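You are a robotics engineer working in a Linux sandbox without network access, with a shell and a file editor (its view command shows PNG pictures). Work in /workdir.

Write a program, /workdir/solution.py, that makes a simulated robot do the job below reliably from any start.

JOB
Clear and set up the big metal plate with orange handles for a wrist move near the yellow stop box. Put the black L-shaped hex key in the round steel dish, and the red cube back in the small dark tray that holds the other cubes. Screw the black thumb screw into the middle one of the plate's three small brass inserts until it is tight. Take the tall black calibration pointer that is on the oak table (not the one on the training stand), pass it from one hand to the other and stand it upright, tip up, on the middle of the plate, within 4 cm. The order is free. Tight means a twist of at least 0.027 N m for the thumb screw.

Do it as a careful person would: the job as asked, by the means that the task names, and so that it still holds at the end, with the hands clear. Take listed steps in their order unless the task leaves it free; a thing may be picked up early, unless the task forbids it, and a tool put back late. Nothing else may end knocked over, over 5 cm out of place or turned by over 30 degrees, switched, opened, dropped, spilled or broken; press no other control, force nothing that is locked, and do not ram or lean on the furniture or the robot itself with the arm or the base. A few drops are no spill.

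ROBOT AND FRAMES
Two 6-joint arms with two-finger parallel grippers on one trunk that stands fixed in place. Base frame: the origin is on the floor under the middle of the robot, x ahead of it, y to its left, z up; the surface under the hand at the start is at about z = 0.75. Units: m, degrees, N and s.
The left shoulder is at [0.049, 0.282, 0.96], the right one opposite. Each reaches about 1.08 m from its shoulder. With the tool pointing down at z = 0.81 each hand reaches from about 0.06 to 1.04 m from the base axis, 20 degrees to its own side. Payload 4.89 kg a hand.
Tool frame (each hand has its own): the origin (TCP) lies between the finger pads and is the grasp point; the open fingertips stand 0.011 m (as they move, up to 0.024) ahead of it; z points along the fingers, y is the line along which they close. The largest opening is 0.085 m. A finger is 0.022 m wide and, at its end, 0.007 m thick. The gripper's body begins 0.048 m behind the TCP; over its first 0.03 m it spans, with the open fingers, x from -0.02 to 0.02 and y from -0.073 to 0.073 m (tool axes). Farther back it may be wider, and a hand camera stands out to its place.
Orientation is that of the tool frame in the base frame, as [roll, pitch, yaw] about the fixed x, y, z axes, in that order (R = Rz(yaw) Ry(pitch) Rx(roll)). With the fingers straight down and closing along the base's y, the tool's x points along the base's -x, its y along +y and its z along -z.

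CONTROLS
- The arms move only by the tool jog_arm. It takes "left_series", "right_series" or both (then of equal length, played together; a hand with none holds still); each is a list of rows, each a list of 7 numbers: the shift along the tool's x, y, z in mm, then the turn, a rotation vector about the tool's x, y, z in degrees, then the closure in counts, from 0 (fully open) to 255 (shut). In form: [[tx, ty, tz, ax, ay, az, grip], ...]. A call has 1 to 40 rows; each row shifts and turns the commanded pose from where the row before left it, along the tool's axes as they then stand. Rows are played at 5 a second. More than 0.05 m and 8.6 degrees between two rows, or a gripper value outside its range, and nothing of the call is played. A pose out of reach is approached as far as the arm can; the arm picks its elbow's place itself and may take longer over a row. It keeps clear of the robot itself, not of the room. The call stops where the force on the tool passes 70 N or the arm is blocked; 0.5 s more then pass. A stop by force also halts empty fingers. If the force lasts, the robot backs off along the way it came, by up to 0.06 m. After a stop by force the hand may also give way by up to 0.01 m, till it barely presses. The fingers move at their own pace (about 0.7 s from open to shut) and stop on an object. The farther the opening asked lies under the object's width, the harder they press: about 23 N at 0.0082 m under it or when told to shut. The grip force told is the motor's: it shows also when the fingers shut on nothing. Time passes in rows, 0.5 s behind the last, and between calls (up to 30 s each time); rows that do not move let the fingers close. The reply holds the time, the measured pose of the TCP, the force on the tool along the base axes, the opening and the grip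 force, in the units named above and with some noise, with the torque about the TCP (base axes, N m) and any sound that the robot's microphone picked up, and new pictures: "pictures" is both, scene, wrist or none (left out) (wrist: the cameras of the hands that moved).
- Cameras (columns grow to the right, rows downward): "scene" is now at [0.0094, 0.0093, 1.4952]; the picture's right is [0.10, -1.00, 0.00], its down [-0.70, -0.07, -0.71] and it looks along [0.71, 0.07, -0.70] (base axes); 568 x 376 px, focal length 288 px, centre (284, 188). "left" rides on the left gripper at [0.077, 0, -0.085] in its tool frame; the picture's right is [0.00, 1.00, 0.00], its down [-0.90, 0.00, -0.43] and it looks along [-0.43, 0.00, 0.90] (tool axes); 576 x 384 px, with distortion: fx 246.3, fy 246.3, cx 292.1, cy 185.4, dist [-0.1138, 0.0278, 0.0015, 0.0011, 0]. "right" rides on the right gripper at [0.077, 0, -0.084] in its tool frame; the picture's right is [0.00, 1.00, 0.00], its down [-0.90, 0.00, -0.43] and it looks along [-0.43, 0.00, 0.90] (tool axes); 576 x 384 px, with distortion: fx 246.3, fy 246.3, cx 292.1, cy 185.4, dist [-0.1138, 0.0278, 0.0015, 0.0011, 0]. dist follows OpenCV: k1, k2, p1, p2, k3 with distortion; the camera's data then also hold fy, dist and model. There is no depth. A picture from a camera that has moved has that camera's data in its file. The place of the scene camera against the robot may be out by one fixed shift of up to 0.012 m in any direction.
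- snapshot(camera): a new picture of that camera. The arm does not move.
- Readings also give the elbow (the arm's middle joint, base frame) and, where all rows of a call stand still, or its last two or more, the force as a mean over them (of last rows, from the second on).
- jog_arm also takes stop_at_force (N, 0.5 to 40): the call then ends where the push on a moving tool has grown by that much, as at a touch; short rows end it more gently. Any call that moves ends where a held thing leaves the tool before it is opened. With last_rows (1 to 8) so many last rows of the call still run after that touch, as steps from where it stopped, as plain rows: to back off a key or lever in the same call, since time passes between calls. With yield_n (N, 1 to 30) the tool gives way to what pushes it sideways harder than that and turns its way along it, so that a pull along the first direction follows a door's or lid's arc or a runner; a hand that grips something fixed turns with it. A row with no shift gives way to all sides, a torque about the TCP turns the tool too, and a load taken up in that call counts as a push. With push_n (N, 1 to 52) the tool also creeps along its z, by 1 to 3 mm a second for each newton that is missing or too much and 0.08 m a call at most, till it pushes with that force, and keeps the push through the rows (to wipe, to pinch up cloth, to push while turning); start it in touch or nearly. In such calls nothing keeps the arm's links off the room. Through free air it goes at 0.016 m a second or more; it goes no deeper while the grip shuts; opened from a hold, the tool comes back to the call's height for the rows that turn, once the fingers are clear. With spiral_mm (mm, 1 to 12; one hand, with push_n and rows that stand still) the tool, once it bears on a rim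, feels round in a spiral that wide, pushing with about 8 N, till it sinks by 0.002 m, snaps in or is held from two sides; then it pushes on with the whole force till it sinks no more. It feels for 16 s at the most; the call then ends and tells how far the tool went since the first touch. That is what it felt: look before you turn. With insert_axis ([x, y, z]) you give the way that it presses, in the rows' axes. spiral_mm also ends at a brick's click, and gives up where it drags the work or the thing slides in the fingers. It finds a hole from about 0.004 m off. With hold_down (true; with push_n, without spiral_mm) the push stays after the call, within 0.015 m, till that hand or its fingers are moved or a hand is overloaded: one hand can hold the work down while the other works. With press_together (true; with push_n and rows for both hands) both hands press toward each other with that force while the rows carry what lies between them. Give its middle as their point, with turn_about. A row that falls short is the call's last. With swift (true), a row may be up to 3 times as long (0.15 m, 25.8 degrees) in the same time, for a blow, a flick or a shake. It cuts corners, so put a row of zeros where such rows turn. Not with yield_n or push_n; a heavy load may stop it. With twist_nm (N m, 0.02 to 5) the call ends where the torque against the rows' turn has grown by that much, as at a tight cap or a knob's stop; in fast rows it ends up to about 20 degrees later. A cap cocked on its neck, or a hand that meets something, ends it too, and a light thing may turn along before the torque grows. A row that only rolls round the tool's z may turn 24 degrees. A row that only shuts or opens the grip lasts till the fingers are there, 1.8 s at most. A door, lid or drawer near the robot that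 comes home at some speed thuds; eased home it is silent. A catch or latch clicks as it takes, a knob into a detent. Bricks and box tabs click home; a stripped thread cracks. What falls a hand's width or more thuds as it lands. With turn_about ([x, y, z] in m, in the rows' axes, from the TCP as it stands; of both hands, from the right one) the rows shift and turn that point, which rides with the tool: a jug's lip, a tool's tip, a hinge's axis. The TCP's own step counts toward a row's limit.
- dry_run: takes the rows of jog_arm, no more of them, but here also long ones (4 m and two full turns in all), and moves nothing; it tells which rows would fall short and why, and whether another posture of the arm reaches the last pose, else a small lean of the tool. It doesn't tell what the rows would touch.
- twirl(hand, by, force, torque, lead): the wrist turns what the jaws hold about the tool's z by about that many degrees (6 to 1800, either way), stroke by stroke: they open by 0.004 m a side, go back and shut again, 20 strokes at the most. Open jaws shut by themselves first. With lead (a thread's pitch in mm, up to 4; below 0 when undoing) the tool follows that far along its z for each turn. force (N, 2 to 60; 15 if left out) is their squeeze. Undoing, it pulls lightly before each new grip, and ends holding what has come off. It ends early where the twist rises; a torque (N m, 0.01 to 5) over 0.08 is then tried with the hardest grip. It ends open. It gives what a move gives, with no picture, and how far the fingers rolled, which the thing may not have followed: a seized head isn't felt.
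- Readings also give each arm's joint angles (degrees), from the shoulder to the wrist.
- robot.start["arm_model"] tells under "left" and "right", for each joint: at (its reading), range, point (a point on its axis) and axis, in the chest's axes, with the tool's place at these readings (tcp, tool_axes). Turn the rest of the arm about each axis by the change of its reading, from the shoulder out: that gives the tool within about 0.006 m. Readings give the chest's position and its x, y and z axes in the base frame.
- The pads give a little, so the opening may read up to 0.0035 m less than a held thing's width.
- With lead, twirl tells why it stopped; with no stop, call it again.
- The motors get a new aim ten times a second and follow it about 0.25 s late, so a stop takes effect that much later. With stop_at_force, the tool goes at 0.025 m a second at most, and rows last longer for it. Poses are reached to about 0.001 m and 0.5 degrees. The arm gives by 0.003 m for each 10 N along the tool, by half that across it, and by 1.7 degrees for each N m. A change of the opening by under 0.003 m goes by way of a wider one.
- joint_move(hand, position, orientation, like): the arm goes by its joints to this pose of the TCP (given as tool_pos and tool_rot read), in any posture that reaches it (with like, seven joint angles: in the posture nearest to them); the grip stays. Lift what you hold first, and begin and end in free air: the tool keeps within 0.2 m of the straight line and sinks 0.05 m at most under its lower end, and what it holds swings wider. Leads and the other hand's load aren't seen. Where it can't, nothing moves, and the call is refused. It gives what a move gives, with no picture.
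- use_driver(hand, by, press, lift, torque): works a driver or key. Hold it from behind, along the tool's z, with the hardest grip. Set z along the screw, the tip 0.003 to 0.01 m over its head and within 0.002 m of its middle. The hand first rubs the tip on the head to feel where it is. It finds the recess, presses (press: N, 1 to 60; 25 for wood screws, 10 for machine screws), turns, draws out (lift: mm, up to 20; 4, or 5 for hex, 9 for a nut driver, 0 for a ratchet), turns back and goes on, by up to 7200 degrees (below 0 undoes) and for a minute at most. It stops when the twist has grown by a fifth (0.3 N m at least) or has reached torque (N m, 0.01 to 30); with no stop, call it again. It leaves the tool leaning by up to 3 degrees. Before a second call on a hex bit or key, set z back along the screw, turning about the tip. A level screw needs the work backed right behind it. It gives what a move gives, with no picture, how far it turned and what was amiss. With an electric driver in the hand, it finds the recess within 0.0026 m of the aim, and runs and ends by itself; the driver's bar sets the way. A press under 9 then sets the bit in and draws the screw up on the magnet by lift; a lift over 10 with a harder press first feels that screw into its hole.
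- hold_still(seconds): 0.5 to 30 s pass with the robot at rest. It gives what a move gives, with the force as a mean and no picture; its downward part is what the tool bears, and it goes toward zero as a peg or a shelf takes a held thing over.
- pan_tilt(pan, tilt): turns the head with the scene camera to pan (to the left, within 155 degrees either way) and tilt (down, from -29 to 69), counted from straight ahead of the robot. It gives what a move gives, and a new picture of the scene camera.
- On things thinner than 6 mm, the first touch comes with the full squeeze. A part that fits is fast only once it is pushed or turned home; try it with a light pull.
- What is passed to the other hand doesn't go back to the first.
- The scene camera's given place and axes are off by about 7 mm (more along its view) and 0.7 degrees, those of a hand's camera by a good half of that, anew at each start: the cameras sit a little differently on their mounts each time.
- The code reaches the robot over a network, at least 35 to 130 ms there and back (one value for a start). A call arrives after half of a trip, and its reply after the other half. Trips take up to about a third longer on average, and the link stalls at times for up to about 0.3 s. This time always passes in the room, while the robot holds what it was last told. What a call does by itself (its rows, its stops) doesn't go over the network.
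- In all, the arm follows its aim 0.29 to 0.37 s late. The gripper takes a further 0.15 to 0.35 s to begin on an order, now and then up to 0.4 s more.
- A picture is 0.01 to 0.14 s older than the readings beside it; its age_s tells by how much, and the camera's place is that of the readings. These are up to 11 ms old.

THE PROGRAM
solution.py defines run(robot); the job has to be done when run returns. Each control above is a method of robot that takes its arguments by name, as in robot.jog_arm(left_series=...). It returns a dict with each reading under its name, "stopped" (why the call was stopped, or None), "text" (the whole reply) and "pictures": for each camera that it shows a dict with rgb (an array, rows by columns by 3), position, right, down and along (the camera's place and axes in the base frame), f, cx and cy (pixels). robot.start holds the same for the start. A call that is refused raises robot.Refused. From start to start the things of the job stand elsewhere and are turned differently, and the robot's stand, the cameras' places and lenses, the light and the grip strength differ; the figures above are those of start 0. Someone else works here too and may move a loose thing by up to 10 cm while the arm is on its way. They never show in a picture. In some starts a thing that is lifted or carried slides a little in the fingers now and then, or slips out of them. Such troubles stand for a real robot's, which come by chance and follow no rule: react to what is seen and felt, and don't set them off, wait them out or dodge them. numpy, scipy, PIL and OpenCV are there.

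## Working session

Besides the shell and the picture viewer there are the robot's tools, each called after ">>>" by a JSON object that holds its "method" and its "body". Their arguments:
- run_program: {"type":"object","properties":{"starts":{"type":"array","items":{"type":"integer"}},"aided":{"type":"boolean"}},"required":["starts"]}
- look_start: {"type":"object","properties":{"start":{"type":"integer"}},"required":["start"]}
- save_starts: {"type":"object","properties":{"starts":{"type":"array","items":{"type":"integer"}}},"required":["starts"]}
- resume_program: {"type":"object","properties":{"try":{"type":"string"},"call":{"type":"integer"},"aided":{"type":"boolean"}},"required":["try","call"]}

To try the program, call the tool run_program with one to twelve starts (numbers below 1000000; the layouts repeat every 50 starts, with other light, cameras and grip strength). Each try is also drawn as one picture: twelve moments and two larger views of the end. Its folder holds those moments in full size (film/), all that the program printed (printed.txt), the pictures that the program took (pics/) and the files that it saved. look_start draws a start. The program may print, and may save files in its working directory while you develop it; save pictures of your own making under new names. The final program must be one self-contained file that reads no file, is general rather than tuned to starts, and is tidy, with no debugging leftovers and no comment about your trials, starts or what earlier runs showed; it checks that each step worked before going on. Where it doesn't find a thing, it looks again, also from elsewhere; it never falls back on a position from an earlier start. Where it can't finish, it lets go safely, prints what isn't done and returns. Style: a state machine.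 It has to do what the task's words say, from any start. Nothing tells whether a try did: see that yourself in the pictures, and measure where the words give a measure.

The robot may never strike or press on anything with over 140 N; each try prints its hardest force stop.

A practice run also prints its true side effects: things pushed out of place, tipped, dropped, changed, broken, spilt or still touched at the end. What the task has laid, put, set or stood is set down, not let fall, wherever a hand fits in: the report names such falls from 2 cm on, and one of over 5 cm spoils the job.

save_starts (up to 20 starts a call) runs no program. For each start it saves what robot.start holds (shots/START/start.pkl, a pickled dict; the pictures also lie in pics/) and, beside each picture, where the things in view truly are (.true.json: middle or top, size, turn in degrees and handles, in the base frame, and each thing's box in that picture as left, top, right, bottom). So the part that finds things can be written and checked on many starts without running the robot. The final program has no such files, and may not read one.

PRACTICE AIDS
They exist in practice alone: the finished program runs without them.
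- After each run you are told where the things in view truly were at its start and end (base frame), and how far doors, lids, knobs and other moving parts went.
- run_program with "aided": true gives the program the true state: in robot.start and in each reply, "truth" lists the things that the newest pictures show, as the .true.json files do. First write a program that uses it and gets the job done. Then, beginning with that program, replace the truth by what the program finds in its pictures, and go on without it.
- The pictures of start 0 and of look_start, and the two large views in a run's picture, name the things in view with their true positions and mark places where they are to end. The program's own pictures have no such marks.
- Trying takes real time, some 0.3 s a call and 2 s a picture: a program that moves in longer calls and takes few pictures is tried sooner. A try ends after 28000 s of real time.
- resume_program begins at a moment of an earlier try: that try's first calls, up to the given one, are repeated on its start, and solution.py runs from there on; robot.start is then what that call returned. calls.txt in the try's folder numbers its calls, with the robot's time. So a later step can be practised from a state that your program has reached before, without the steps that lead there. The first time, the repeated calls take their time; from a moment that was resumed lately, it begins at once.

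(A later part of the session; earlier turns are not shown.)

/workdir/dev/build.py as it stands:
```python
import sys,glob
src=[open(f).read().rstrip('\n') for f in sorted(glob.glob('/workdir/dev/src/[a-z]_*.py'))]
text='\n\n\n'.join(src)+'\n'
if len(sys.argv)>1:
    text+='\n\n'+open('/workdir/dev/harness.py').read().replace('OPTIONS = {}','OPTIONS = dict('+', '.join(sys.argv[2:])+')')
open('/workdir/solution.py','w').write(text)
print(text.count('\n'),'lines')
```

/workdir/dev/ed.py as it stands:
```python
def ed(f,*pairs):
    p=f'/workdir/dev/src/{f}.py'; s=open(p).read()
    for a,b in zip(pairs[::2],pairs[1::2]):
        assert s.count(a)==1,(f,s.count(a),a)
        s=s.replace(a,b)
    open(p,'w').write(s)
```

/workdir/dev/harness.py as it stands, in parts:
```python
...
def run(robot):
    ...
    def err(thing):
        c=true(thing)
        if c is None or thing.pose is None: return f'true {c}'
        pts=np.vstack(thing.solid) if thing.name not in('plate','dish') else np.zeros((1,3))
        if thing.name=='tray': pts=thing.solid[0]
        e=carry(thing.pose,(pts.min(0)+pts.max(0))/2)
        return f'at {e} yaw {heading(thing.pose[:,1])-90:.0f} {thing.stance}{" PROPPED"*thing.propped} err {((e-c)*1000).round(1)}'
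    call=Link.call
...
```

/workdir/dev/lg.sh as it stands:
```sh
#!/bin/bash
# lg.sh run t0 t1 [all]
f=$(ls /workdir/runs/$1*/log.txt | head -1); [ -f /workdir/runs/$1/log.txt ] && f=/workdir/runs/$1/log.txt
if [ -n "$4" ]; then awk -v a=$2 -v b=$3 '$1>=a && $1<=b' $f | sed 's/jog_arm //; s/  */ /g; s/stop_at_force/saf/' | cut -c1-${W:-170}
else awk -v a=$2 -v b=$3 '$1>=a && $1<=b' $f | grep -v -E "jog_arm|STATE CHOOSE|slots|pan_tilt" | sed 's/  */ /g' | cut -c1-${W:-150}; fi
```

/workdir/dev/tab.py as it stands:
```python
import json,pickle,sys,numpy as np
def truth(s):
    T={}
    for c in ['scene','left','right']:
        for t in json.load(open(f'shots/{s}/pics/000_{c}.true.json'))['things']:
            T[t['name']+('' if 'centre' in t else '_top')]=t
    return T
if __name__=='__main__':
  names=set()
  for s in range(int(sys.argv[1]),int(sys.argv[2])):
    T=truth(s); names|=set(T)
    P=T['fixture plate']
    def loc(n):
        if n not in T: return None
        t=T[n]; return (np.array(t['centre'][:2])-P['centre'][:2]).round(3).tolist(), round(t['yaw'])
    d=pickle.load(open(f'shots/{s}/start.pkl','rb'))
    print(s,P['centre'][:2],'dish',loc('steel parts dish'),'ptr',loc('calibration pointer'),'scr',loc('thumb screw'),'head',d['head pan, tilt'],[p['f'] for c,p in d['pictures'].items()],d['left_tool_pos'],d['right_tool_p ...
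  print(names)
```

View /workdir/dev/m1.png

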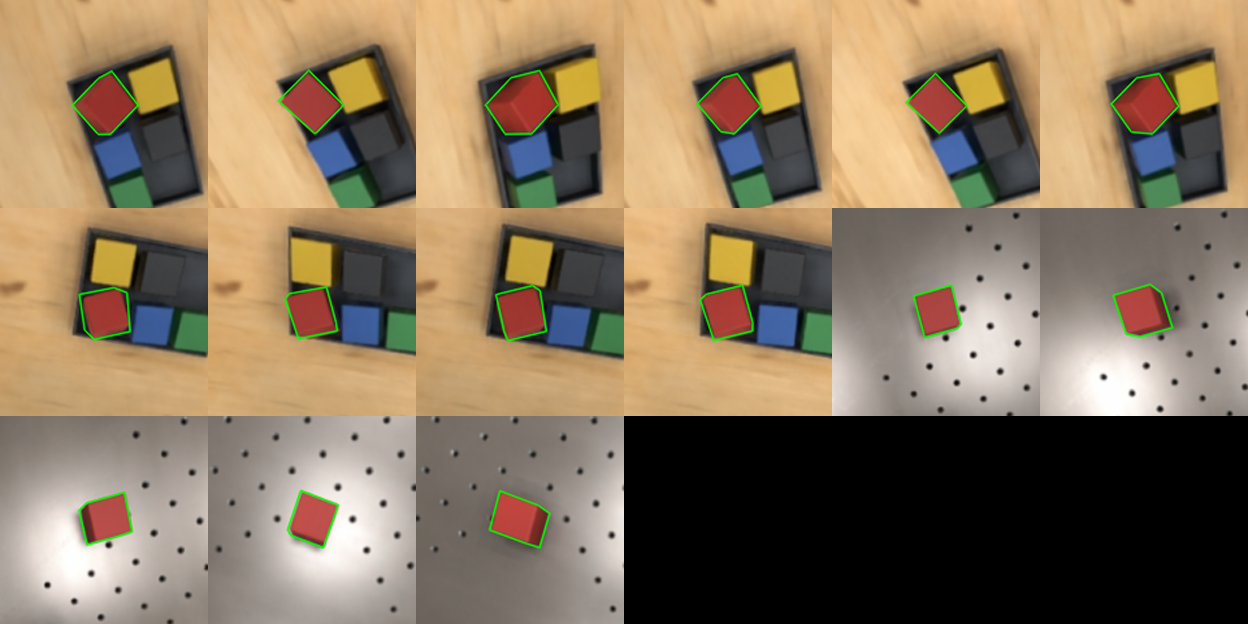

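```bash
cd /workdir/dev; python3 - <<'EOF'
from ed import ed
ed('d_scene','yield score - 0.08 / len(sights), pose','yield score - 0.08, pose')
EOF
sed -i "s/heading(thing.pose\[:,1\])-90:.0f/thing.yaw:.0f/" harness.py
python3 build.py; head -30 mock.py | cut -c1-200; timeout 500 python3 mock.py 0 3 0 0.3 2>&1 | tail -8; python3 build.py dev "only=['hex key','red cube']" "drop=['hex key','red cube']" times=2
```

```text
1678 lines
import pickle,json,sys,time,glob,collections
exec('\n'.join(open(f).read() for f in sorted(glob.glob('/workdir/dev/src/[a-z]_*.py'))))
from tab import truth
import os; os.chdir('/workdir')
np.set_printoptions(precision=3,suppress=True,linewidth=170)
NAMES={'plate':'fixture plate','dish':'steel parts dish','tray':'cube tray','hex key':'hex key','red cube':'red practice cube','thumb screw':'thumb screw','pointer':'calibration pointer'}
class Mock:
    class Refused(Exception): pass
    def __init__(s,n,seed,move,drop):
        s.start=pickle.load(open(f'shots/{n}/start.pkl','rb')); s.W=W=Scene(); T=truth(n); s.rng=np.random.default_rng(seed); s.move,s.drop=move,drop
        P=np.array([*T['fixture plate']['centre'][:2],.75]); W.plate.pose=frame(P)
        def put(t,xy,yaw): t.pose=frame(W.ground(np.array(xy))[0],yaw)@t.resting('upright')
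        put(W.key,P[:2]+[-.052,-.16],-90); put(W.cube,P[:2]+[-.057,0],0); put(W.screw,P[:2]+[-.457,.03],0)
        put(W.pointer,T.get('calibration pointer',{'centre':P+[-.53,-.22,0]})['centre'][:2],20); put(W.tray,P[:2]+[-.345,.195],0); put(W.dish,T.get('steel parts dish',{'centre':P+[-.43,-.33,0]})['cent
        s.T={h:frame(s.start[h+'_tool_pos'],*s.start[h+'_tool_rot'][::-1]) for h in('left','right')}; s.w={h:.085 for h in s.T}; s.held={h:None for h in s.T}; s.t=0; s.calls=s.pics=0; s.turns=0; s.log
    def reply(s,stopped=None,pics=()):
        r={'stopped':stopped,'pictures':{p:s.start['pictures'][p] for p in pics}}; s.calls+=1; s.pics+=len(pics); s.t+=0.6
        for h,T in s.T.items():
            r[h+'_tool_pos']=T[:3,3].copy(); r[h+'_tool_rot']=Rotation.from_matrix(T[:3,:3]).as_euler('xyz',degrees=True); r[h+'_gripper_width']=s.w[h]
        return r
    def scatter(s,t,radius,stance,turn):
        for _ in range(200):
            p=s.W.ground(t.position+s.rng.uniform(0.3,1)*radius*compass(s.rng.uniform(0,360)))[0]
            pose=frame(p,s.rng.uniform(0,360) if turn else heading(t.pose[:,0]))@t.resting(stance); pts=carry(pose,np.vstack(t.solid)); posts=s.W.posts([t])
            if gaps(pts,posts[posts[:,-1]>p[2]+.002]).min()>0.008 and np.ptp(s.W.ground(pts)[:,2])==0 and s.W.in_work_area(pts).all(): t.pose,t.stance=pose,stance; return
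            radius*=1.01
    def rest(s,t):
        up=t.pose[2,:3]; t.stance=max(t.stances,key=lambda k:t.resting(k)[2,:3]@up)
        if t is s.W.screw and abs(up[2])<.8: t.stance='lying' if up[2]<.25 else 'leaning'; t.pose=frame(s.W.ground(t.position)[0],heading(t.pose[:,2]))@t.resting(t.stance)
    def jog_arm(s,pictures=None,stop_at_force=None,twist_nm=None,left_series=None,right_series=None,**kw):
0 0 t=1536 calls=987 pics=282 cpu=58 r:x key 90/-0 | drop hex key upright [ 0.865 -0.143  0.785] | PICK: the hex key slipped out of the right hand | r:x key -31/0 | drop hex key upright [ 0.865 -0.082  0.785] | PLACE: the hex key slipped out of the right hand | r:x key 83/0 | drop hex key upright [ 0.848 -0.03   0.785] | PICK: the hex key slipped out of the right hand | r:x key -28/0 | drop hex key hooked [ 0.834 -0.057  0.809] | PICK: the hex key slipped out of the right hand | l: cube -90/0 | drop red cube upright [0.621 0.076 0.765] | PLACE: the red cube slipped out of the left hand | l: cube 22/24 | drop red cube upright [0.549 0.343 0.765] | PLACE: the red cube slipped out of the left hand | l: cube -44/12 | drop red cube upright [0.574 0.378 0.765] | PICK: the red cube slipped out of the left hand | l: cube -18/0 | drop red cube upright [0.552 0.393 0.765] | PICK: the red cube slipped out of the left hand | r:inter -50/-55 | drop pointer lying [ 0.362 -0.197  0.779] | PICK: the pointer slipped out of the right hand | r:inter 72/0* | drop pointer lying [ 0.415 -0.223  0.779] | SET_ASIDE: the pointer slipped out of the right hand | r:inter 159/-45 | drop pointer upright [ 0.582 -0.236  0.75 ] | SET_ASIDE: the pointer slipped out of the right hand | r:inter -135/-55 | drop pointer lying [ 0.588 -0.185  0.779] | HAND_OVER: the pointer slipped out of the right hand | l:screw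 -40/0 | drop thumb screw head down [0.401 0.027 0.756] | PICK: the thumb screw slipped out of the left hand | l:screw 90/-45 | drop thumb screw lying [0.334 0.021 0.762] | PICK: the thumb screw slipped out of the left hand | l:screw -26/-35 | drop thumb screw head down [0.319 0.044 0.756] | PICK: the thumb screw slipped out of the left hand | l:screw 15/-45 | drop thumb screw leaning [0.356 0.027 0.763] | SET_ASIDE: the thumb screw slipped out of the left hand | r:x key 53/-0 | drop hex key hooked [ 0.78  -0.076  0.809] | PICK: the hex key slipped out of the right hand | r:x key 111/0 | drop hex key upright [ 0.8   -0.119  0.785] | PICK: the hex key slipped out of the right hand | r:x key 46/-0 | drop hex key hooked [ 0.803 -0.047  0.809] | PLACE: the hex key slipped out of the right hand | l: cube -19/0 | drop red cube upright [0.591 0.414 0.765] | PLACE: the red cube slipped out of the left hand | l: cube -35/0 | drop red cube upright [0.542 0.417 0.765] | PICK: the red cube slipped out of the left hand | l: cube -8/0 | drop red cube upright [0.595 0.368 0.765] | PLACE: the red cube slipped out of the left hand | r:inter 109/-35* | drop pointer upright [ 0.574 -0.247  0.75 ] | SET_ASIDE: the pointer slipped out of the right hand | r:inter -100/-55 | l:inter -90/42 | >-90/-55 | drop pointer lying [ 0.615 -0.188  0.779] | PLACE: the pointer slipped out of the left hand | l:inter 8/0* | drop pointer lying [ 0.629 -0.09   0.779] | SET_ASIDE: the pointer slipped out of the left hand | l:screw -99/30 | drop thumb screw lying [0.41  0.102 0.762] | SEAT: the thumb screw slipped out of the left hand | l:screw -40/0* | drop thumb screw head down [0.465 0.136 0.756] | PICK: the thumb screw slipped out of the left hand | l:screw -158/-45 | >-90/45 | l:screw -90/-35 | drop thumb screw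 lying [0.486 0.113 0.762] | SEAT: the thumb screw slipped out of the left hand | r:x key 116/0 | drop hex key upright [0.777 0.01  0.785] | PICK: the hex key slipped out of the right hand | r:x key 76/-0 | drop hex key upright [ 0.762 -0.029  0.785] | PLACE: the hex key slipped out of the right hand | r:x key -4/0 | drop hex key flipped [ 0.786 -0.103  0.785] | PICK: the hex key slipped out of the right hand | r:x key -7/0 | drop hex key flipped [ 0.721 -0.033  0.785] | PLACE: the hex key slipped out of the right hand | l: cube 4/0 | drop red cube upright [0.543 0.367 0.765] | PLACE: the red cube slipped out of the left hand | l: cube 15/0 | drop red cube upright [0.59  0.367 0.765] | PICK: the red cube slipped out of the left hand | l: cube -2/0 | drop red cube upright [0.526 0.4   0.765] | PICK: the red cube slipped out of the left hand | l: cube -7/0 | drop red cube upright [0.478 0.288 0.765] | PLACE: the red cube slipped out of the left hand | l:inter -62/-0* | drop pointer lying [ 0.575 -0.158  0.779] | PICK: the pointer slipped out of the left hand | l:inter -99/20* | drop pointer upright [ 0.608 -0.17   0.75 ] | PICK: the pointer slipped out of the left hand | l:inter -41/42 | drop pointer upright [0.767 0.069 0.782] | PLACE: the pointer slipped out of the left hand | l:inter -27/42 | drop pointer upright [0.797 0.07  0.782] | PICK: the pointer slipped out of the left hand | l:screw 48/35 | drop thumb screw leaning [0.543 0.107 0.763] | PICK: the thumb screw slipped out of the left hand | l:screw -59/-30 | drop thumb screw head down [0.586 0.037 0.756] | SEAT: the thumb screw slipped out of the left hand | l:screw 93/-45 | drop thumb screw leaning [0.526 0.096 0.763] | SET_ASIDE: the thumb screw slipped out of the left hand | Not done: hex key, red cube, pointer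, thumb screw
1 1 t=1520 calls=986 pics=281 cpu=66 r:x key 90/0 | drop hex key hooked [ 0.818 -0.101  0.809] | PLACE: the hex key slipped out of the right hand | r:x key -62/0 | drop hex key hooked [ 0.754 -0.117  0.809] | PLACE: the hex key slipped out of the right hand | r:x key -61/-0 | drop hex key flipped [ 0.726 -0.09   0.785] | PLACE: the hex key slipped out of the right hand | r:x key -11/-12 | drop hex key flipped [ 0.8   -0.071  0.785] | PICK: the hex key slipped out of the right hand | l: cube 0/0 | drop red cube upright [ 0.886 -0.008  0.797] | PICK: the red cube slipped out of the left hand | r: cube 33/12 | drop red cube upright [ 0.815 -0.012  0.797] | PICK: the red cube slipped out of the right hand | r: cube 4/0 | drop red cube upright [0.741 0.001 0.797] | PICK: the red cube slipped out of the right hand | l: cube -81/0 | drop red cube upright [ 0.73  -0.058  0.797] | PICK: the red cube slipped out of the left hand | r:inter 50/-55 | drop pointer upright [ 0.337 -0.117  0.75 ] | PICK: the pointer slipped out of the right hand | r:inter -3/-55 | drop pointer upright [ 0.339 -0.054  0.75 ] | PICK: the pointer slipped out of the right hand | r:inter 57/-55 | drop pointer lying [ 0.352 -0.079  0.779] | PICK: the pointer slipped out of the right hand | r:inter 59/-45 | drop pointer lying [ 0.344 -0.125  0.779] | SET_ASIDE: the pointer slipped out of the right hand | l:screw -40/0 | drop thumb screw leaning [0.566 0.112 0.763] | SEAT: the thumb screw slipped out of the left hand | l:screw 26/-30 | drop thumb screw leaning [0.545 0.049 0.763] | PICK: the thumb screw slipped out of the left hand | l:screw 46/-30 | drop thumb screw upright [0.584 0.116 0.772] | SEAT: the thumb screw slipped out of the left hand | l:screw -47/0 | drop thumb screw upright [0.584 0.041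 0.772] | SEAT: the thumb screw slipped out of the left hand | r:x key 10/-0 | drop hex key flipped [ 0.773 -0.11   0.785] | PLACE: the hex key slipped out of the right hand | r:x key 68/12 | drop hex key hooked [ 0.752 -0.166  0.809] | PICK: the hex key slipped out of the right hand | r:x key 8/0 | drop hex key upright [ 0.752 -0.207  0.785] | PLACE: the hex key slipped out of the right hand | r: cube 31/0 | drop red cube upright [ 0.804 -0.05   0.797] | PICK: the red cube slipped out of the right hand | r: cube 19/0 | drop red cube upright [ 0.748 -0.094  0.797] | PICK: the red cube slipped out of the right hand | r: cube 20/0 | drop red cube upright [ 0.705 -0.077  0.797] | PLACE: the red cube slipped out of the right hand | r:inter 55/-0* | drop pointer lying [ 0.332 -0.004  0.779] | SET_ASIDE: the pointer slipped out of the right hand | r:inter 27/-45 | drop pointer lying [ 0.285 -0.027  0.779] | SET_ASIDE: the pointer slipped out of the right hand | l:inter 57/-45 | drop pointer upright [0.318 0.014 0.75 ] | PICK: the pointer slipped out of the left hand | l:screw -26/0 | drop thumb screw head down [0.596 0.064 0.756] | PICK: the thumb screw slipped out of the left hand | l:screw -31/45 | >-45/-45 | l:screw -45/35 | drop thumb screw upright [0.545 0.141 0.772] | SEAT: the thumb screw slipped out of the left hand | l:screw -86/0 | drop thumb screw lying [0.497 0.103 0.762] | PICK: the thumb screw slipped out of the left hand | r:x key -21/-12 | drop hex key upright [ 0.777 -0.195  0.785] | PLACE: the hex key slipped out of the right hand | r:x key 29/-12 | drop hex key flipped [ 0.814 -0.228  0.785] | PICK: the hex key slipped out of the right hand | r:x key -66/25 | drop hex key flipped [ 0.879 -0.202  0.785] | PICK: the hex key slipped out of the right hand | r:x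 key 33/-0 | drop hex key upright [ 0.855 -0.224  0.785] | PLACE: the hex key slipped out of the right hand | r: cube 22/0 | drop red cube upright [ 0.721 -0.146  0.797] | PICK: the red cube slipped out of the right hand | r: cube -30/-36 | drop red cube upright [ 0.719 -0.136  0.797] | PLACE: the red cube slipped out of the right hand | r: cube -13/-12 | drop red cube upright [ 0.589 -0.142  0.765] | PLACE: the red cube slipped out of the right hand | l: cube -27/0 | drop red cube upright [ 0.548 -0.044  0.765] | PLACE: the red cube slipped out of the left hand | l:inter 8/-55 | drop pointer upright [0.324 0.041 0.75 ] | HAND_OVER: the pointer slipped out of the left hand | l:inter -10/-55 | drop pointer upright [0.307 0.02  0.75 ] | PICK: the pointer slipped out of the left hand | l:inter 7/-55 | drop pointer upright [0.303 0.048 0.75 ] | PICK: the pointer slipped out of the left hand | l:inter -13/-55 | drop pointer upright [ 0.301 -0.022  0.75 ] | PICK: the pointer slipped out of the left hand | l:screw 12/-35 | drop thumb screw head down [0.533 0.151 0.756] | SEAT: the thumb screw slipped out of the left hand | l:screw -92/-45 | >-45/45 | l:screw -45/-35 | drop thumb screw head down [ 0.612 -0.004  0.756] | SEAT: the thumb screw slipped out of the left hand | l:screw -35/45 | drop thumb screw leaning [0.576 0.032 0.763] | PICK: the thumb screw slipped out of the left hand | Not done: hex key, red cube, pointer, thumb screw
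2 2 t=1501 calls=971 pics=276 cpu=55 r:x key 90/12 | drop hex key upright [ 0.963 -0.032  0.785] | PICK: the hex key slipped out of the right hand | r:x key 36/25 | drop hex key upright [ 0.959 -0.005  0.785] | PICK: the hex key slipped out of the right hand | r:x key 57/25 | drop hex key hooked [0.905 0.023 0.809] | PICK: the hex key slipped out of the right hand | r:x key 48/25 | drop hex key flipped [ 0.812 -0.003  0.785] | PLACE: the hex key slipped out of the right hand | l: cube -0/12 | drop red cube upright [0.81  0.136 0.797] | PLACE: the red cube slipped out of the left hand | l: cube -42/0 | drop red cube upright [0.512 0.266 0.765] | PLACE: the red cube slipped out of the left hand | l: cube -19/0 | drop red cube upright [0.485 0.245 0.765] | PICK: the red cube slipped out of the left hand | l: cube -49/0 | drop red cube upright [0.542 0.286 0.765] | PICK: the red cube slipped out of the left hand | l:inter -10/-55 | r:inter 70/42 | >70/-55 | drop pointer upright [0.633 0.065 0.75 ] | PLACE: the pointer slipped out of the right hand | r:inter 47/42 | drop pointer lying [0.602 0.1   0.779] | PLACE: the pointer slipped out of the right hand | r:inter 8/45 | drop pointer lying [0.569 0.113 0.779] | PICK: the pointer slipped out of the right hand | r:inter 109/0* | drop pointer upright [0.641 0.095 0.75 ] | PICK: the pointer slipped out of the right hand | l:screw -40/0 | drop thumb screw leaning [0.562 0.146 0.763] | PICK: the thumb screw slipped out of the left hand | l:screw 67/-30 | drop thumb screw lying [0.443 0.042 0.762] | SET_ASIDE: the thumb screw slipped out of the left hand | l:screw 31/-35 | drop thumb screw upright [0.4   0.057 0.772] | PICK: the thumb screw slipped out of the left hand | l:screw -50/0 | drop thumb screw lying [ 0.479 -0.027  0.762]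 | SET_ASIDE: the thumb screw slipped out of the left hand | r:x key -39/-0 | drop hex key flipped [0.844 0.021 0.785] | PICK: the hex key slipped out of the right hand | r:x key 1/12 | drop hex key flipped [0.785 0.017 0.785] | PLACE: the hex key slipped out of the right hand | r:x key 115/0 | drop hex key upright [0.788 0.094 0.785] | PICK: the hex key slipped out of the right hand | l: cube -18/24 | drop red cube upright [0.5   0.26  0.765] | PLACE: the red cube slipped out of the left hand | l: cube -44/0 | drop red cube upright [0.475 0.28  0.765] | PLACE: the red cube slipped out of the left hand | l: cube 25/0 | drop red cube upright [0.478 0.233 0.765] | PLACE: the red cube slipped out of the left hand | r:inter 41/42 | drop pointer lying [0.618 0.048 0.779] | PLACE: the pointer slipped out of the right hand | r:inter 178/-45 | drop pointer upright [0.631 0.023 0.75 ] | PLACE: the pointer slipped out of the right hand | r:inter 47/42 | drop pointer upright [ 0.622 -0.044  0.75 ] | PICK: the pointer slipped out of the right hand | r:screw 77/35 | drop thumb screw head down [ 0.512 -0.01   0.756] | PICK: the thumb screw slipped out of the right hand | r:screw 68/-45 | drop thumb screw lying [0.499 0.052 0.762] | PICK: the thumb screw slipped out of the right hand | l:screw -5/35 | drop thumb screw leaning [0.515 0.093 0.763] | PICK: the thumb screw slipped out of the left hand | r:x key 51/12 | drop hex key flipped [0.736 0.048 0.785] | PICK: the hex key slipped out of the right hand | r:x key 102/-0 | drop hex key upright [ 0.771 -0.017  0.785] | PLACE: the hex key slipped out of the right hand | r:x key -4/0 | drop hex key upright [0.784 0.007 0.785] | PICK: the hex key slipped out of the right hand | r:x key -51/-0 | drop hex key upright [ 0.765 -0.011  0.785] |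 PICK: the hex key slipped out of the right hand | l: cube 16/0 | drop red cube upright [0.431 0.258 0.765] | PICK: the red cube slipped out of the left hand | l: cube -33/0 | drop red cube upright [0.374 0.206 0.765] | PLACE: the red cube slipped out of the left hand | l: cube -33/0 | drop red cube upright [0.388 0.236 0.765] | PICK: the red cube slipped out of the left hand | l: cube -70/0 | drop red cube upright [0.383 0.283 0.765] | PLACE: the red cube slipped out of the left hand | r:inter 27/42 | drop pointer upright [ 0.604 -0.008  0.75 ] | PICK: the pointer slipped out of the right hand | r:inter 45/42 | drop pointer lying [ 0.605 -0.035  0.779] | PICK: the pointer slipped out of the right hand | r:inter 131/-45 | drop pointer upright [ 0.594 -0.013  0.75 ] | PICK: the pointer slipped out of the right hand | r:inter 40/42 | drop pointer upright [0.558 0.002 0.75 ] | PLACE: the pointer slipped out of the right hand | l:screw -9/30 | drop thumb screw lying [0.506 0.157 0.762] | SEAT: the thumb screw slipped out of the left hand | l:screw -105/-35 | drop thumb screw leaning [0.58  0.199 0.763] | SEAT: the thumb screw slipped out of the left hand | l:screw 87/-0* | drop thumb screw head down [0.535 0.242 0.756] | PICK: the thumb screw slipped out of the left hand | l:screw 41/45 | drop thumb screw head down [0.508 0.001 0.756] | SET_ASIDE: the thumb screw slipped out of the left hand | Not done: hex key, red cube, pointer, thumb screw
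1788 lines
```

>>> {"method": "run_program", "body": {"starts": [50,52,53,56,57,58], "aided": true}}

```text
start 50: the program ran to its end; ended at 833 s after 403 calls; force stops 0; side effects: none; picture: runs/017_start50/film.png
truly, at the start (base frame, m): hex key middle [0.87, -0.13, 0.784], turned -90.0 degrees; parts dish top [0.511, -0.045, 0.764], turned -87.0 degrees; red practice cube middle [0.85, 0.04, 0.797], turned -90.0 degrees; cube tray top [0.562, 0.235, 0.752], turned -90.0 degrees; calibration pointer middle [0.381, -0.161, 0.818], turned -130.0 degrees; fixture plate middle [0.907, 0.04, 0.785], turned -90.0 degrees; yellow box stop release knob middle [0.735, 0.247, 0.874], turned to -0.0 degrees (shut 0.0, open 40.0); yellow stop box middle [0.735, 0.254, 0.823], turned -90.0 degrees; yellow practice cube middle [0.581, 0.273, 0.768], turned -91.0 degrees; black practice cube middle [0.581, 0.235, 0.768], turned -89.0 degrees; blue practice cube middle [0.543, 0.235, 0.768], turned -90.0 degrees; green practice cube middle [0.543, 0.197, 0.768], turned -88.0 degrees; cube tray middle [0.562, 0.235, 0.758], turned -90.0 degrees; steel parts dish middle [0.511, -0.045, 0.771], turned -87.0 degrees; thumb screw middle [0.45, 0.07, 0.764], turned -90.0 degrees
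truly, at the end (base frame, m): hex key middle [0.506, -0.047, 0.766], turned -172.0 degrees; parts dish top [0.506, -0.048, 0.764], turned -90.0 degrees; red practice cube middle [0.543, 0.276, 0.768], turned 144.0 degrees; cube tray top [0.562, 0.235, 0.752], turned -90.0 degrees; middle threaded brass insert middle [0.729, -0.023, 0.778], turned -90.0 degrees; calibration pointer middle [0.381, -0.161, 0.818], turned -130.0 degrees; fixture plate middle [0.907, 0.04, 0.785], turned -90.0 degrees; turntable power switch middle [0.352, -0.8, 0.823], turned to 0.0 degrees (shut 0.0, open 60.0); turntable mode switch middle [0.352, -0.855, 0.823], turned to 0.0 degrees (shut 0.0, open 60.0)
truly, parts that move: yellow box stop release knob turns from 0 (shut) to 40 (open) degrees: -0 at the start, -0 to -0 on the way, -0 at the end; turntable power switch turns from 0 (shut) to 60 (open) degrees: 0 at the start, 0 to 0 on the way, 0 at the end; yellow box stop button slides from 0 (shut) to 5 (open) mm: -0 at the start, -0 to -0 on the way, -0 at the end; mouse wheel turns from 0 (shut) to 360 (open) degrees: -0 at the start, -0 to -0 on the way, -0 at the end; laptop enter key slides from 0 (shut) to 1 (open) mm: -0 at the start, -0 to -0 on the way, -0 at the end; turntable mode switch turns from 0 (shut) to 60 (open) degrees: 0 at the start, 0 to 0 on the way, 0 at the end
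PICK: the hex key slipped out of the right hand
PLACE: the hex key slipped out of the right hand
PLACE: the hex key slipped out of the right hand
PICK: the hex key slipped out of the right hand
PLACE: the red cube slipped out of the left hand
PICK: the red cube slipped out of the left hand
PLACE: the red cube slipped out of the left hand
PLACE: the hex key slipped out of the right hand
All done.

start 52: the program ran to its end; ended at 497 s after 259 calls; force stops 0; side effects: none; picture: runs/017_start52/film.png
truly, at the start (base frame, m): hex key middle [0.92, -0.08, 0.784], turned -90.0 degrees; parts dish top [0.579, -0.323, 0.764], turned 34.0 degrees; red practice cube middle [0.9, 0.09, 0.797], turned -90.0 degrees; cube tray top [0.612, 0.285, 0.752], turned -90.0 degrees; calibration pointer middle [0.476, -0.007, 0.818], turned 24.0 degrees; fixture plate middle [0.957, 0.09, 0.785], turned -90.0 degrees; yellow box stop release knob middle [0.785, 0.296, 0.874], turned to -0.0 degrees (shut 0.0, open 40.0); green practice cube middle [0.593, 0.247, 0.768], turned -88.0 degrees; blue practice cube middle [0.593, 0.285, 0.768], turned -90.0 degrees; black practice cube middle [0.631, 0.285, 0.768], turned -89.0 degrees; yellow practice cube middle [0.631, 0.323, 0.768], turned -91.0 degrees; yellow stop box middle [0.785, 0.304, 0.823], turned -90.0 degrees; cube tray middle [0.612, 0.285, 0.758], turned -90.0 degrees; steel parts dish middle [0.579, -0.323, 0.771], turned 34.0 degrees; thumb screw middle [0.5, 0.12, 0.764], turned -90.0 degrees
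truly, at the end (base frame, m): hex key middle [0.578, -0.322, 0.766], turned 119.0 degrees; parts dish top [0.579, -0.323, 0.764], turned 34.0 degrees; red practice cube middle [0.594, 0.324, 0.768], turned -90.0 degrees; cube tray top [0.612, 0.285, 0.752], turned -90.0 degrees; calibration pointer middle [0.476, -0.007, 0.818], turned 24.0 degrees; fixture plate middle [0.957, 0.09, 0.785], turned -90.0 degrees; turntable power switch middle [0.402, -0.75, 0.823], turned to 0.0 degrees (shut 0.0, open 60.0); turntable mode switch middle [0.402, -0.805, 0.823], turned to 0.0 degrees (shut 0.0, open 60.0); turntable speed switch middle [0.402, -0.86, 0.823], turned to 0.0 degrees (shut 0.0, open 60.0); steel parts dish middle [0.579, -0.323, 0.771], turned 34.0 degrees
truly, parts that move: yellow box stop release knob turns from 0 (shut) to 40 (open) degrees: -0 at the start, -0 to -0 on the way, -0 at the end; turntable power switch turns from 0 (shut) to 60 (open) degrees: 0 at the start, 0 to 0 on the way, 0 at the end; turntable mode switch turns from 0 (shut) to 60 (open) degrees: 0 at the start, 0 to 0 on the way, 0 at the end; turntable speed switch turns from 0 (shut) to 60 (open) degrees: 0 at the start, 0 to 0 on the way, 0 at the end; yellow box stop button slides from 0 (shut) to 5 (open) mm: -0 at the start, -0 to -0 on the way, -0 at the end; laptop enter key slides from 0 (shut) to 1 (open) mm: -0 at the start, -0 to -0 on the way, -0 at the end; turntable disc turns from 0 (shut) to 360 (open) degrees: 0 at the start, 0 to 0 on the way, 0 at the end; laptop lid turns from 0 (shut) to 113 (open) degrees: 113.1 at the start, 113.1 to 113.1 on the way, 113.1 at the end
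PLACE: the hex key slipped out of the right hand
PLACE: the hex key slipped out of the right hand
PLACE: the red cube slipped out of the left hand
PLACE: the red cube slipped out of the left hand
PICK: no room to take the red cube
All done.

start 53: the program ran to its end; ended at 1106 s after 480 calls; force stops 0; side effects: hex key was dropped, not set down; hex key was let fall 7 cm into its place; picture: runs/017_start53/film.png
truly, at the start (base frame, m): hex key middle [0.87, -0.13, 0.784], turned -90.0 degrees; parts dish top [0.495, -0.263, 0.764], turned -34.0 degrees; red practice cube middle [0.85, 0.04, 0.797], turned -90.0 degrees; cube tray top [0.562, 0.235, 0.752], turned -90.0 degrees; calibration pointer middle [0.355, -0.032, 0.818], turned -41.0 degrees; fixture plate middle [0.907, 0.04, 0.785], turned -90.0 degrees; yellow box stop release knob middle [0.735, 0.247, 0.874], turned to -0.0 degrees (shut 0.0, open 40.0); yellow stop box middle [0.735, 0.254, 0.823], turned -90.0 degrees; steel parts dish middle [0.495, -0.263, 0.771], turned -34.0 degrees; yellow practice cube middle [0.581, 0.273, 0.768], turned -91.0 degrees; black practice cube middle [0.581, 0.235, 0.768], turned -89.0 degrees; blue practice cube middle [0.543, 0.235, 0.768], turned -90.0 degrees; cube tray middle [0.562, 0.235, 0.758], turned -90.0 degrees; green practice cube middle [0.543, 0.197, 0.768], turned -88.0 degrees
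truly, at the end (base frame, m): hex key middle [0.465, -0.204, 0.752], turned -135.0 degrees; parts dish top [0.495, -0.263, 0.764], turned -34.0 degrees; red practice cube middle [0.549, 0.266, 0.768], turned -93.0 degrees; cube tray top [0.562, 0.235, 0.752], turned -90.0 degrees; middle threaded brass insert middle [0.729, -0.023, 0.778], turned -90.0 degrees; calibration pointer middle [0.355, -0.032, 0.818], turned -41.0 degrees; fixture plate middle [0.907, 0.04, 0.785], turned -90.0 degrees; turntable power switch middle [0.352, -0.8, 0.823], turned to 0.0 degrees (shut 0.0, open 60.0); turntable mode switch middle [0.352, -0.855, 0.823], turned to 0.0 degrees (shut 0.0, open 60.0); steel parts dish middle [0.495, -0.263, 0.771], turned -34.0 degrees
truly, parts that move: yellow box stop release knob turns from 0 (shut) to 40 (open) degrees: -0 at the start, -0 to -0 on the way, -0 at the end; turntable power switch turns from 0 (shut) to 60 (open) degrees: 0 at the start, 0 to 0 on the way, 0 at the end; yellow box stop button slides from 0 (shut) to 5 (open) mm: -0 at the start, -0 to -0 on the way, -0 at the end; laptop power key slides from 0 (shut) to 1 (open) mm: -0 at the start, -0 to -0 on the way, -0 at the end; mouse wheel turns from 0 (shut) to 360 (open) degrees: -0 at the start, -0 to -0 on the way, -0 at the end; laptop enter key slides from 0 (shut) to 1 (open) mm: -0 at the start, -0 to -0 on the way, -0 at the end; turntable mode switch turns from 0 (shut) to 60 (open) degrees: 0 at the start, 0 to 0 on the way, 0 at the end
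PLACE: the hex key slipped out of the right hand
PICK: no room to take the hex key
PICK: no room to take the hex key
FIND: the hex key is nowhere to be seen
PLACE: the red cube slipped out of the left hand
PLACE: the red cube slipped out of the left hand
FIND: the hex key is nowhere to be seen
FIND: the hex key is nowhere to be seen
Not done: hex key

start 56: the program ran to its end; ended at 584 s after 314 calls; force stops 0; side effects: none; picture: runs/017_start56/film.png
truly, at the start (base frame, m): hex key middle [0.92, -0.18, 0.784], turned -90.0 degrees; parts dish top [0.403, -0.347, 0.764], turned 61.0 degrees; red practice cube middle [0.9, -0.01, 0.797], turned -90.0 degrees; cube tray top [0.612, 0.185, 0.752], turned -90.0 degrees; calibration pointer middle [0.397, 0.02, 0.818], turned -125.0 degrees; fixture plate middle [0.957, -0.01, 0.785], turned -90.0 degrees; yellow box stop release knob middle [0.785, 0.196, 0.874], turned to -0.0 degrees (shut 0.0, open 40.0); green practice cube middle [0.593, 0.147, 0.768], turned -88.0 degrees; blue practice cube middle [0.593, 0.185, 0.768], turned -90.0 degrees; black practice cube middle [0.631, 0.185, 0.768], turned -89.0 degrees; yellow practice cube middle [0.631, 0.223, 0.768], turned -91.0 degrees; steel parts dish middle [0.403, -0.347, 0.771], turned 61.0 degrees; cube tray middle [0.612, 0.185, 0.758], turned -90.0 degrees; thumb screw middle [0.5, 0.02, 0.764], turned -90.0 degrees; yellow stop box middle [0.785, 0.204, 0.823], turned -90.0 degrees
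truly, at the end (base frame, m): hex key middle [0.405, -0.353, 0.766], turned -129.0 degrees; parts dish top [0.403, -0.347, 0.764], turned 61.0 degrees; red practice cube middle [0.593, 0.222, 0.768], turned -49.0 degrees; cube tray top [0.612, 0.185, 0.752], turned -90.0 degrees; calibration pointer middle [0.397, 0.02, 0.818], turned -125.0 degrees; fixture plate middle [0.957, -0.01, 0.785], turned -90.0 degrees; steel parts dish middle [0.403, -0.347, 0.771], turned 61.0 degrees; turntable power switch middle [0.402, -0.85, 0.823], turned to 0.0 degrees (shut 0.0, open 60.0)
truly, parts that move: yellow box stop release knob turns from 0 (shut) to 40 (open) degrees: -0 at the start, -0 to -0 on the way, -0 at the end; turntable power switch turns from 0 (shut) to 60 (open) degrees: 0 at the start, 0 to 0 on the way, 0 at the end; yellow box stop button slides from 0 (shut) to 5 (open) mm: -0 at the start, -0 to -0 on the way, -0 at the end; mouse wheel turns from 0 (shut) to 360 (open) degrees: -0 at the start, -0 to -0 on the way, -0 at the end
PLACE: the hex key slipped out of the right hand
PLACE: the hex key slipped out of the right hand
PLACE: the red cube slipped out of the right hand
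PLACE: the red cube slipped out of the left hand
PICK: no room to take the red cube
PICK: no room to take the red cube
PICK: the left hand missed the red cube
PICK: no room to take the red cube
PICK: no room to take the red cube
All done.

start 57: the program ran to its end; ended at 838 s after 414 calls; force stops 0; side effects: none; picture: runs/017_start57/film.png
truly, at the start (base frame, m): hex key middle [0.87, -0.18, 0.784], turned -90.0 degrees; parts dish top [0.386, -0.352, 0.764], turned -4.0 degrees; red practice cube middle [0.85, -0.01, 0.797], turned -90.0 degrees; cube tray top [0.562, 0.185, 0.752], turned -90.0 degrees; calibration pointer middle [0.332, -0.068, 0.818], turned -130.0 degrees; fixture plate middle [0.907, -0.01, 0.785], turned -90.0 degrees; yellow box stop release knob middle [0.735, 0.197, 0.874], turned to -0.0 degrees (shut 0.0, open 40.0); yellow stop box middle [0.735, 0.204, 0.823], turned -90.0 degrees; black practice cube middle [0.581, 0.185, 0.768], turned -89.0 degrees; blue practice cube middle [0.543, 0.185, 0.768], turned -90.0 degrees; green practice cube middle [0.543, 0.147, 0.768], turned -88.0 degrees; yellow practice cube middle [0.581, 0.223, 0.768], turned -91.0 degrees; cube tray middle [0.562, 0.185, 0.758], turned -90.0 degrees; thumb screw middle [0.45, 0.02, 0.764], turned -90.0 degrees; steel parts dish middle [0.386, -0.352, 0.771], turned -4.0 degrees
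truly, at the end (base frame, m): hex key middle [0.385, -0.354, 0.766], turned 139.0 degrees; parts dish top [0.386, -0.353, 0.764], turned -5.0 degrees; red practice cube middle [0.579, 0.144, 0.768], turned -47.0 degrees; cube tray top [0.562, 0.185, 0.752], turned -90.0 degrees; calibration pointer middle [0.332, -0.068, 0.818], turned -130.0 degrees; fixture plate middle [0.907, -0.01, 0.785], turned -90.0 degrees; steel parts dish middle [0.386, -0.353, 0.771], turned -5.0 degrees; turntable power switch middle [0.352, -0.85, 0.823], turned to 0.0 degrees (shut 0.0, open 60.0)
truly, parts that move: yellow box stop release knob turns from 0 (shut) to 40 (open) degrees: -0 at the start, -0 to -0 on the way, -0 at the end; yellow box stop button slides from 0 (shut) to 5 (open) mm: -0 at the start, -0 to -0 on the way, -0 at the end; mouse wheel turns from 0 (shut) to 360 (open) degrees: -0 at the start, -0 to -0 on the way, -0 at the end; laptop enter key slides from 0 (shut) to 1 (open) mm: -0 at the start, -0 to -0 on the way, -0 at the end; laptop power key slides from 0 (shut) to 1 (open) mm: -0 at the start, -0 to -0 on the way, -0 at the end; turntable power switch turns from 0 (shut) to 60 (open) degrees: 0 at the start, 0 to 0 on the way, 0 at the end
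PLACE: the hex key slipped out of the right hand
PLACE: the hex key slipped out of the right hand
FIND: the hex key is nowhere to be seen
PLACE: the red cube slipped out of the left hand
PLACE: the red cube slipped out of the left hand
All done.

start 58: the program ran to its end; ended at 463 s after 242 calls; force stops 0; side effects: none; picture: runs/017_start58/film.png
truly, at the start (base frame, m): hex key middle [0.82, -0.08, 0.784], turned -90.0 degrees; parts dish top [0.319, -0.256, 0.764], turned 179.0 degrees; red practice cube middle [0.8, 0.09, 0.797], turned -90.0 degrees; cube tray top [0.512, 0.285, 0.752], turned -90.0 degrees; calibration pointer middle [0.432, -0.038, 0.818], turned 138.0 degrees; fixture plate middle [0.857, 0.09, 0.785], turned -90.0 degrees; yellow box stop release knob middle [0.685, 0.297, 0.874], turned to -0.0 degrees (shut 0.0, open 40.0); steel parts dish middle [0.319, -0.256, 0.771], turned 179.0 degrees; yellow stop box middle [0.685, 0.304, 0.823], turned -90.0 degrees; green practice cube middle [0.493, 0.247, 0.768], turned -88.0 degrees; black practice cube middle [0.531, 0.285, 0.768], turned -89.0 degrees; blue practice cube middle [0.493, 0.285, 0.768], turned -90.0 degrees; yellow practice cube middle [0.531, 0.323, 0.768], turned -91.0 degrees; cube tray middle [0.512, 0.285, 0.758], turned -90.0 degrees; thumb screw middle [0.4, 0.12, 0.764], turned -90.0 degrees
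truly, at the end (base frame, m): hex key middle [0.321, -0.261, 0.766], turned -143.0 degrees; parts dish top [0.319, -0.256, 0.764], turned 179.0 degrees; red practice cube middle [0.492, 0.32, 0.768], turned -45.0 degrees; cube tray top [0.512, 0.285, 0.752], turned -90.0 degrees; calibration pointer middle [0.432, -0.038, 0.818], turned 138.0 degrees; fixture plate middle [0.857, 0.09, 0.785], turned -90.0 degrees; turntable power switch middle [0.302, -0.75, 0.823], turned to 0.0 degrees (shut 0.0, open 60.0); turntable mode switch middle [0.302, -0.805, 0.823], turned to 0.0 degrees (shut 0.0, open 60.0); yellow practice cube middle [0.534, 0.323, 0.768], turned -90.0 degrees; blue practice cube middle [0.493, 0.285, 0.768], turned -90.0 degrees; steel parts dish middle [0.319, -0.256, 0.771], turned 179.0 degrees; black practice cube middle [0.531, 0.285, 0.768], turned -89.0 degrees; cube tray middle [0.512, 0.285, 0.758], turned -90.0 degrees; yellow box stop release knob middle [0.685, 0.297, 0.874], turned to -0.0 degrees (shut 0.0, open 40.0); turntable disc middle [0.445, -0.86, 0.822], turned to 0.0 degrees (shut 0.0, open 360.0); green practice cube middle [0.493, 0.247, 0.768], turned -88.0 degrees
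truly, parts that move: yellow box stop release knob turns from 0 (shut) to 40 (open) degrees: -0 at the start, -0 to -0 on the way, -0 at the end; turntable power switch turns from 0 (shut) to 60 (open) degrees: 0 at the start, 0 to 0 on the way, 0 at the end; turntable mode switch turns from 0 (shut) to 60 (open) degrees: 0 at the start, 0 to 0 on the way, 0 at the end; turntable disc turns from 0 (shut) to 360 (open) degrees: 0 at the start, 0 to 0 on the way, 0 at the end; yellow box stop button slides from 0 (shut) to 5 (open) mm: -0 at the start, -0 to -0 on the way, -0 at the end
PLACE: the hex key slipped out of the right hand
PICK: the hex key is no longer where it was
PLACE: the hex key slipped out of the right hand
PLACE: the hex key slipped out of the right hand
PLACE: the red cube slipped out of the left hand
PLACE: the red cube slipped out of the left hand
FIND: the left hand fell short: out of reach
All done.
```

```bash
cd /workdir; dev/lg.sh 017_start53 140 260 | grep -v -E "RECOVER|dish OK" | cut -c1-120; echo; dev/lg.sh 017_start57 150 330 | grep -v -E "RECOVER|dish OK| NO " | cut -c1-120 | head -30; grep -B7 "out of reach" runs/017_start58/log.txt | sed 's/  */ /g' | cut -c1-200
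```

```text
 141.7 track hex key OK 0.90 at [ 0.8694 -0.1297 0.7841] yaw -90 upright err [-0.6 0.3 0.1] pic#25 cpu 0.0
 152.2 STATE PLACE hex key
 152.2 INDUCED DROP hex key [ 0.4684 -0.1915 0.8428 80. -0. ]
 167.6 hold_still r 0 {'seconds': 2} [ 0.4672 -0.1916 0.8429 80.2 -0. ] w 0.0198 F [-0.4, -0.1, 0.5] 
 167.6 SETBACK place the hex key slipped out of the right hand
 167.6 STATE FIND hex key
 173.7 spot hex key OK 0.43 at [ 0.4632 -0.2207 0.7661] yaw -122 upright err [ -1.8 -16.7 14.1] pic#27 cpu 0.8
 177.1 spot hex key OK 0.43 at [ 0.5089 -0.2059 0.7661] yaw 134 upright err [43.9 -1.9 14.1] pic#28 cpu 1.0
 181.1 spot hex key OK 0.54 at [ 0.465 -0.2047 0.7521] yaw -136 upright err [-0. -0.7 0.1] pic#29 cpu 1.1
 185.2 spot hex key OK 0.47 at [ 0.4652 -0.2043 0.7521] yaw -136 upright err [ 0.2 -0.3 0.1] pic#30 cpu 0.9
 192.5 spot3 hex key OK 0.47 at [ 0.4659 -0.2045 0.7521] yaw -135 upright err [ 0.9 -0.5 0.1] pic#30 cpu 2.5
 199.2 spot hex key OK 0.72 at [ 0.4667 -0.1997 0.7521] yaw -137 upright err [1.7 4.3 0.1] pic#33 cpu 1.1
 204.5 spot hex key OK 0.62 at [ 0.4648 -0.2043 0.7521] yaw -135 upright err [-0.2 -0.3 0.1] pic#34 cpu 0.6
 211.3 spot3 hex key OK 0.60 at [ 0.4646 -0.2044 0.7521] yaw -135 upright err [-0.4 -0.4 0.1] pic#34 cpu 2.0
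 216.2 spot hex key OK 0.47 at [ 0.4661 -0.2234 0.7661] yaw -158 upright err [ 1.1 -19.4 14.1] pic#37 cpu 0.9
 220.6 spot hex key OK 0.62 at [ 0.4647 -0.2039 0.7521] yaw -135 upright err [-0.3 0.1 0.1] pic#38 cpu 1.1
 227.9 spot3 hex key OK 0.60 at [ 0.4646 -0.2041 0.7521] yaw -135 upright err [-0.4 -0.1 0.1] pic#38 cpu 2.8
 234.0 spot hex key OK 0.82 at [ 0.4654 -0.2049 0.7521] yaw -135 upright err [ 0.4 -0.9 0.1] pic#41 cpu 0.8
 237.8 spot hex key OK 0.61 at [ 0.4648 -0.2041 0.7521] yaw -135 upright err [-0.2 -0.1 0.1] pic#42 cpu 1.1
 245.2 spot3 hex key OK 0.59 at [ 0.4648 -0.2041 0.7521] yaw -135 upright err [-0.2 -0.1 0.1] pic#42 cpu 2.4
 251.8 spot hex key OK 0.49 at [0.2314 0.0593 0.7521] yaw 90 upright err [-233.6 263.3 0.1] pic#45 cpu 0.8
 255.5 spot hex key NO 0.33 at [0.2314 0.0593 0.7521] yaw 90 upright err [-233.6 263.3 0.1] pic#46 cpu 0.6

 150.8 track hex key OK 0.95 at [ 0.8696 -0.1796 0.7846] yaw -90 upright err [-0.4 0.4 0.6] pic#27 cpu 0.0
 154.9 track hex key OK 0.86 at [ 0.8696 -0.1797 0.7846] yaw -90 upright err [-0.4 0.3 0.6] pic#28 cpu 0.0
 164.2 STATE PLACE hex key
 164.2 INDUCED DROP hex key [ 0.3292 -0.389 0.843 120. 0. ]
 181.8 hold_still r 0 {'seconds': 2} [ 0.3268 -0.3885 0.8436 -240.2 -0.1 ] w 0.0204 F [0.3, 0.4, 0.2] 
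 181.8 SETBACK place the hex key slipped out of the right hand
 181.8 STATE FIND hex key
 187.8 spot hex key OK 0.71 at [ 0.3155 -0.3787 0.7526] yaw 13 flipped err [ 2.5 0.3 -28.4] pic#30 cpu 1.2
 194.5 spot3 hex key OK 0.85 at [ 0.3137 -0.3786 0.7802] yaw 12 hooked PROPPED err [ 0.7 0.4 -0.8] pic#30 cpu 3.1
 194.5 STATE PICK hex key
 202.3 track hex key OK 0.96 at [ 0.3138 -0.3789 0.7802] yaw 12 hooked PROPPED err [ 0.8 0.1 -0.8] pic#33 cpu 0.0
 208.0 track hex key OK 0.98 at [ 0.3139 -0.3783 0.7802] yaw 12 hooked PROPPED err [ 0.9 0.7 -0.8] pic#34 cpu 0.0
 211.9 track hex key OK 0.98 at [ 0.314 -0.3783 0.7802] yaw 12 hooked PROPPED err [ 1. 0.7 -0.8] pic#35 cpu 0.0
 220.7 STATE PLACE hex key
 220.7 INDUCED DROP hex key [ 0.457 -0.3264 0.8652 -0. 0.7014]
 234.6 hold_still r 0 {'seconds': 2} [ 0.4578 -0.3255 0.8639 0.1037 0.7 ] w 0.0199 F [0.3, -0.3, -0.7] 
 234.6 SETBACK place the hex key slipped out of the right hand
 234.6 STATE FIND hex key
 240.5 spot hex key OK 0.54 at [ 0.4731 -0.3731 0.7526] yaw 118 upright err [ 0.1 -0.1 0.6] pic#37 cpu 0.7
 243.7 spot hex key OK 0.53 at [ 0.4729 -0.373 0.7526] yaw 118 upright err [-0.1 0. 0.6] pic#38 cpu 0.9
 250.7 spot3 hex key OK 0.53 at [ 0.4728 -0.3728 0.7526] yaw 118 upright err [-0.2 0.2 0.6] pic#38 cpu 3.4
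 257.1 spot hex key OK 0.54 at [ 0.475 -0.3781 0.7526] yaw -61 flipped err [ 2. -5.1 0.6] pic#41 cpu 0.7
 260.8 spot hex key OK 0.53 at [ 0.4727 -0.3731 0.7526] yaw 118 upright err [-0.3 -0.1 0.6] pic#42 cpu 0.7
 267.6 spot3 hex key OK 0.53 at [ 0.4726 -0.3731 0.7526] yaw 118 upright err [-0.4 -0.1 0.6] pic#42 cpu 2.8
 273.8 spot hex key OK 0.51 at [ 0.2788 -0.4522 0.7526] yaw -50 flipped err [-194.2 -79.2 0.6] pic#45 cpu 2.1
 282.0 spot hex key OK 0.44 at [ 0.4479 -0.4085 0.7666] yaw 33 flipped err [-25.1 -35.5 14.6] pic#47 cpu 1.0
 285.9 spot hex key OK 0.52 at [ 0.4764 -0.3806 0.7526] yaw -61 flipped err [ 3.4 -7.6 0.6] pic#48 cpu 0.8
 289.1 spot hex key OK 0.54 at [ 0.4724 -0.3731 0.7526] yaw 118 upright err [-0.6 -0.1 0.6] pic#49 cpu 0.6
 295.8 spot3 hex key OK 0.53 at [ 0.4763 -0.3716 0.7594] yaw 118 upright PROPPED err [3.3 1.4 7.4] pic#49 cpu 2.4
 301.9 spot hex key OK 0.62 at [ 0.5015 -0.3625 0.7526] yaw -62 upright err [28.5 10.5 0.6] pic#52 cpu 0.9
 440.1 spot red cube OK 0.93 at [0.4922 0.3208 0.7677] yaw 90 upright err [ 0.2 0.8 -0.3] pic#69 cpu 0.1
 440.1 STATE CHOOSE red cube
 440.1 STATE FIND hex key
 444.1 jog_arm l 16 [ 0.2764 -0.2374 0.9614 -204.2 -0. ] w 0.0846 F [0.0, 0.9, 0.3] 
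 445.0 jog_arm l 1 [ 0.2766 -0.2372 0.9615 -204.2 -0. ] w 0.0846 F [-0.5, 0.2, -0.1] pic#70 
 445.0 spot dish OK 0.99 at [ 0.3192 -0.2563 0.7497] yaw 2 upright err [ 0.2 -0.3 -21.3] pic#70 cpu 0.0
 446.2 jog_arm l 4 [ 0.2662 -0.2436 0.9596 -205.2 -0. ] w 0.0846 F [0.2, -0.3, 0.7] 
 446.2 SETBACK find the left hand fell short: out of reach
```

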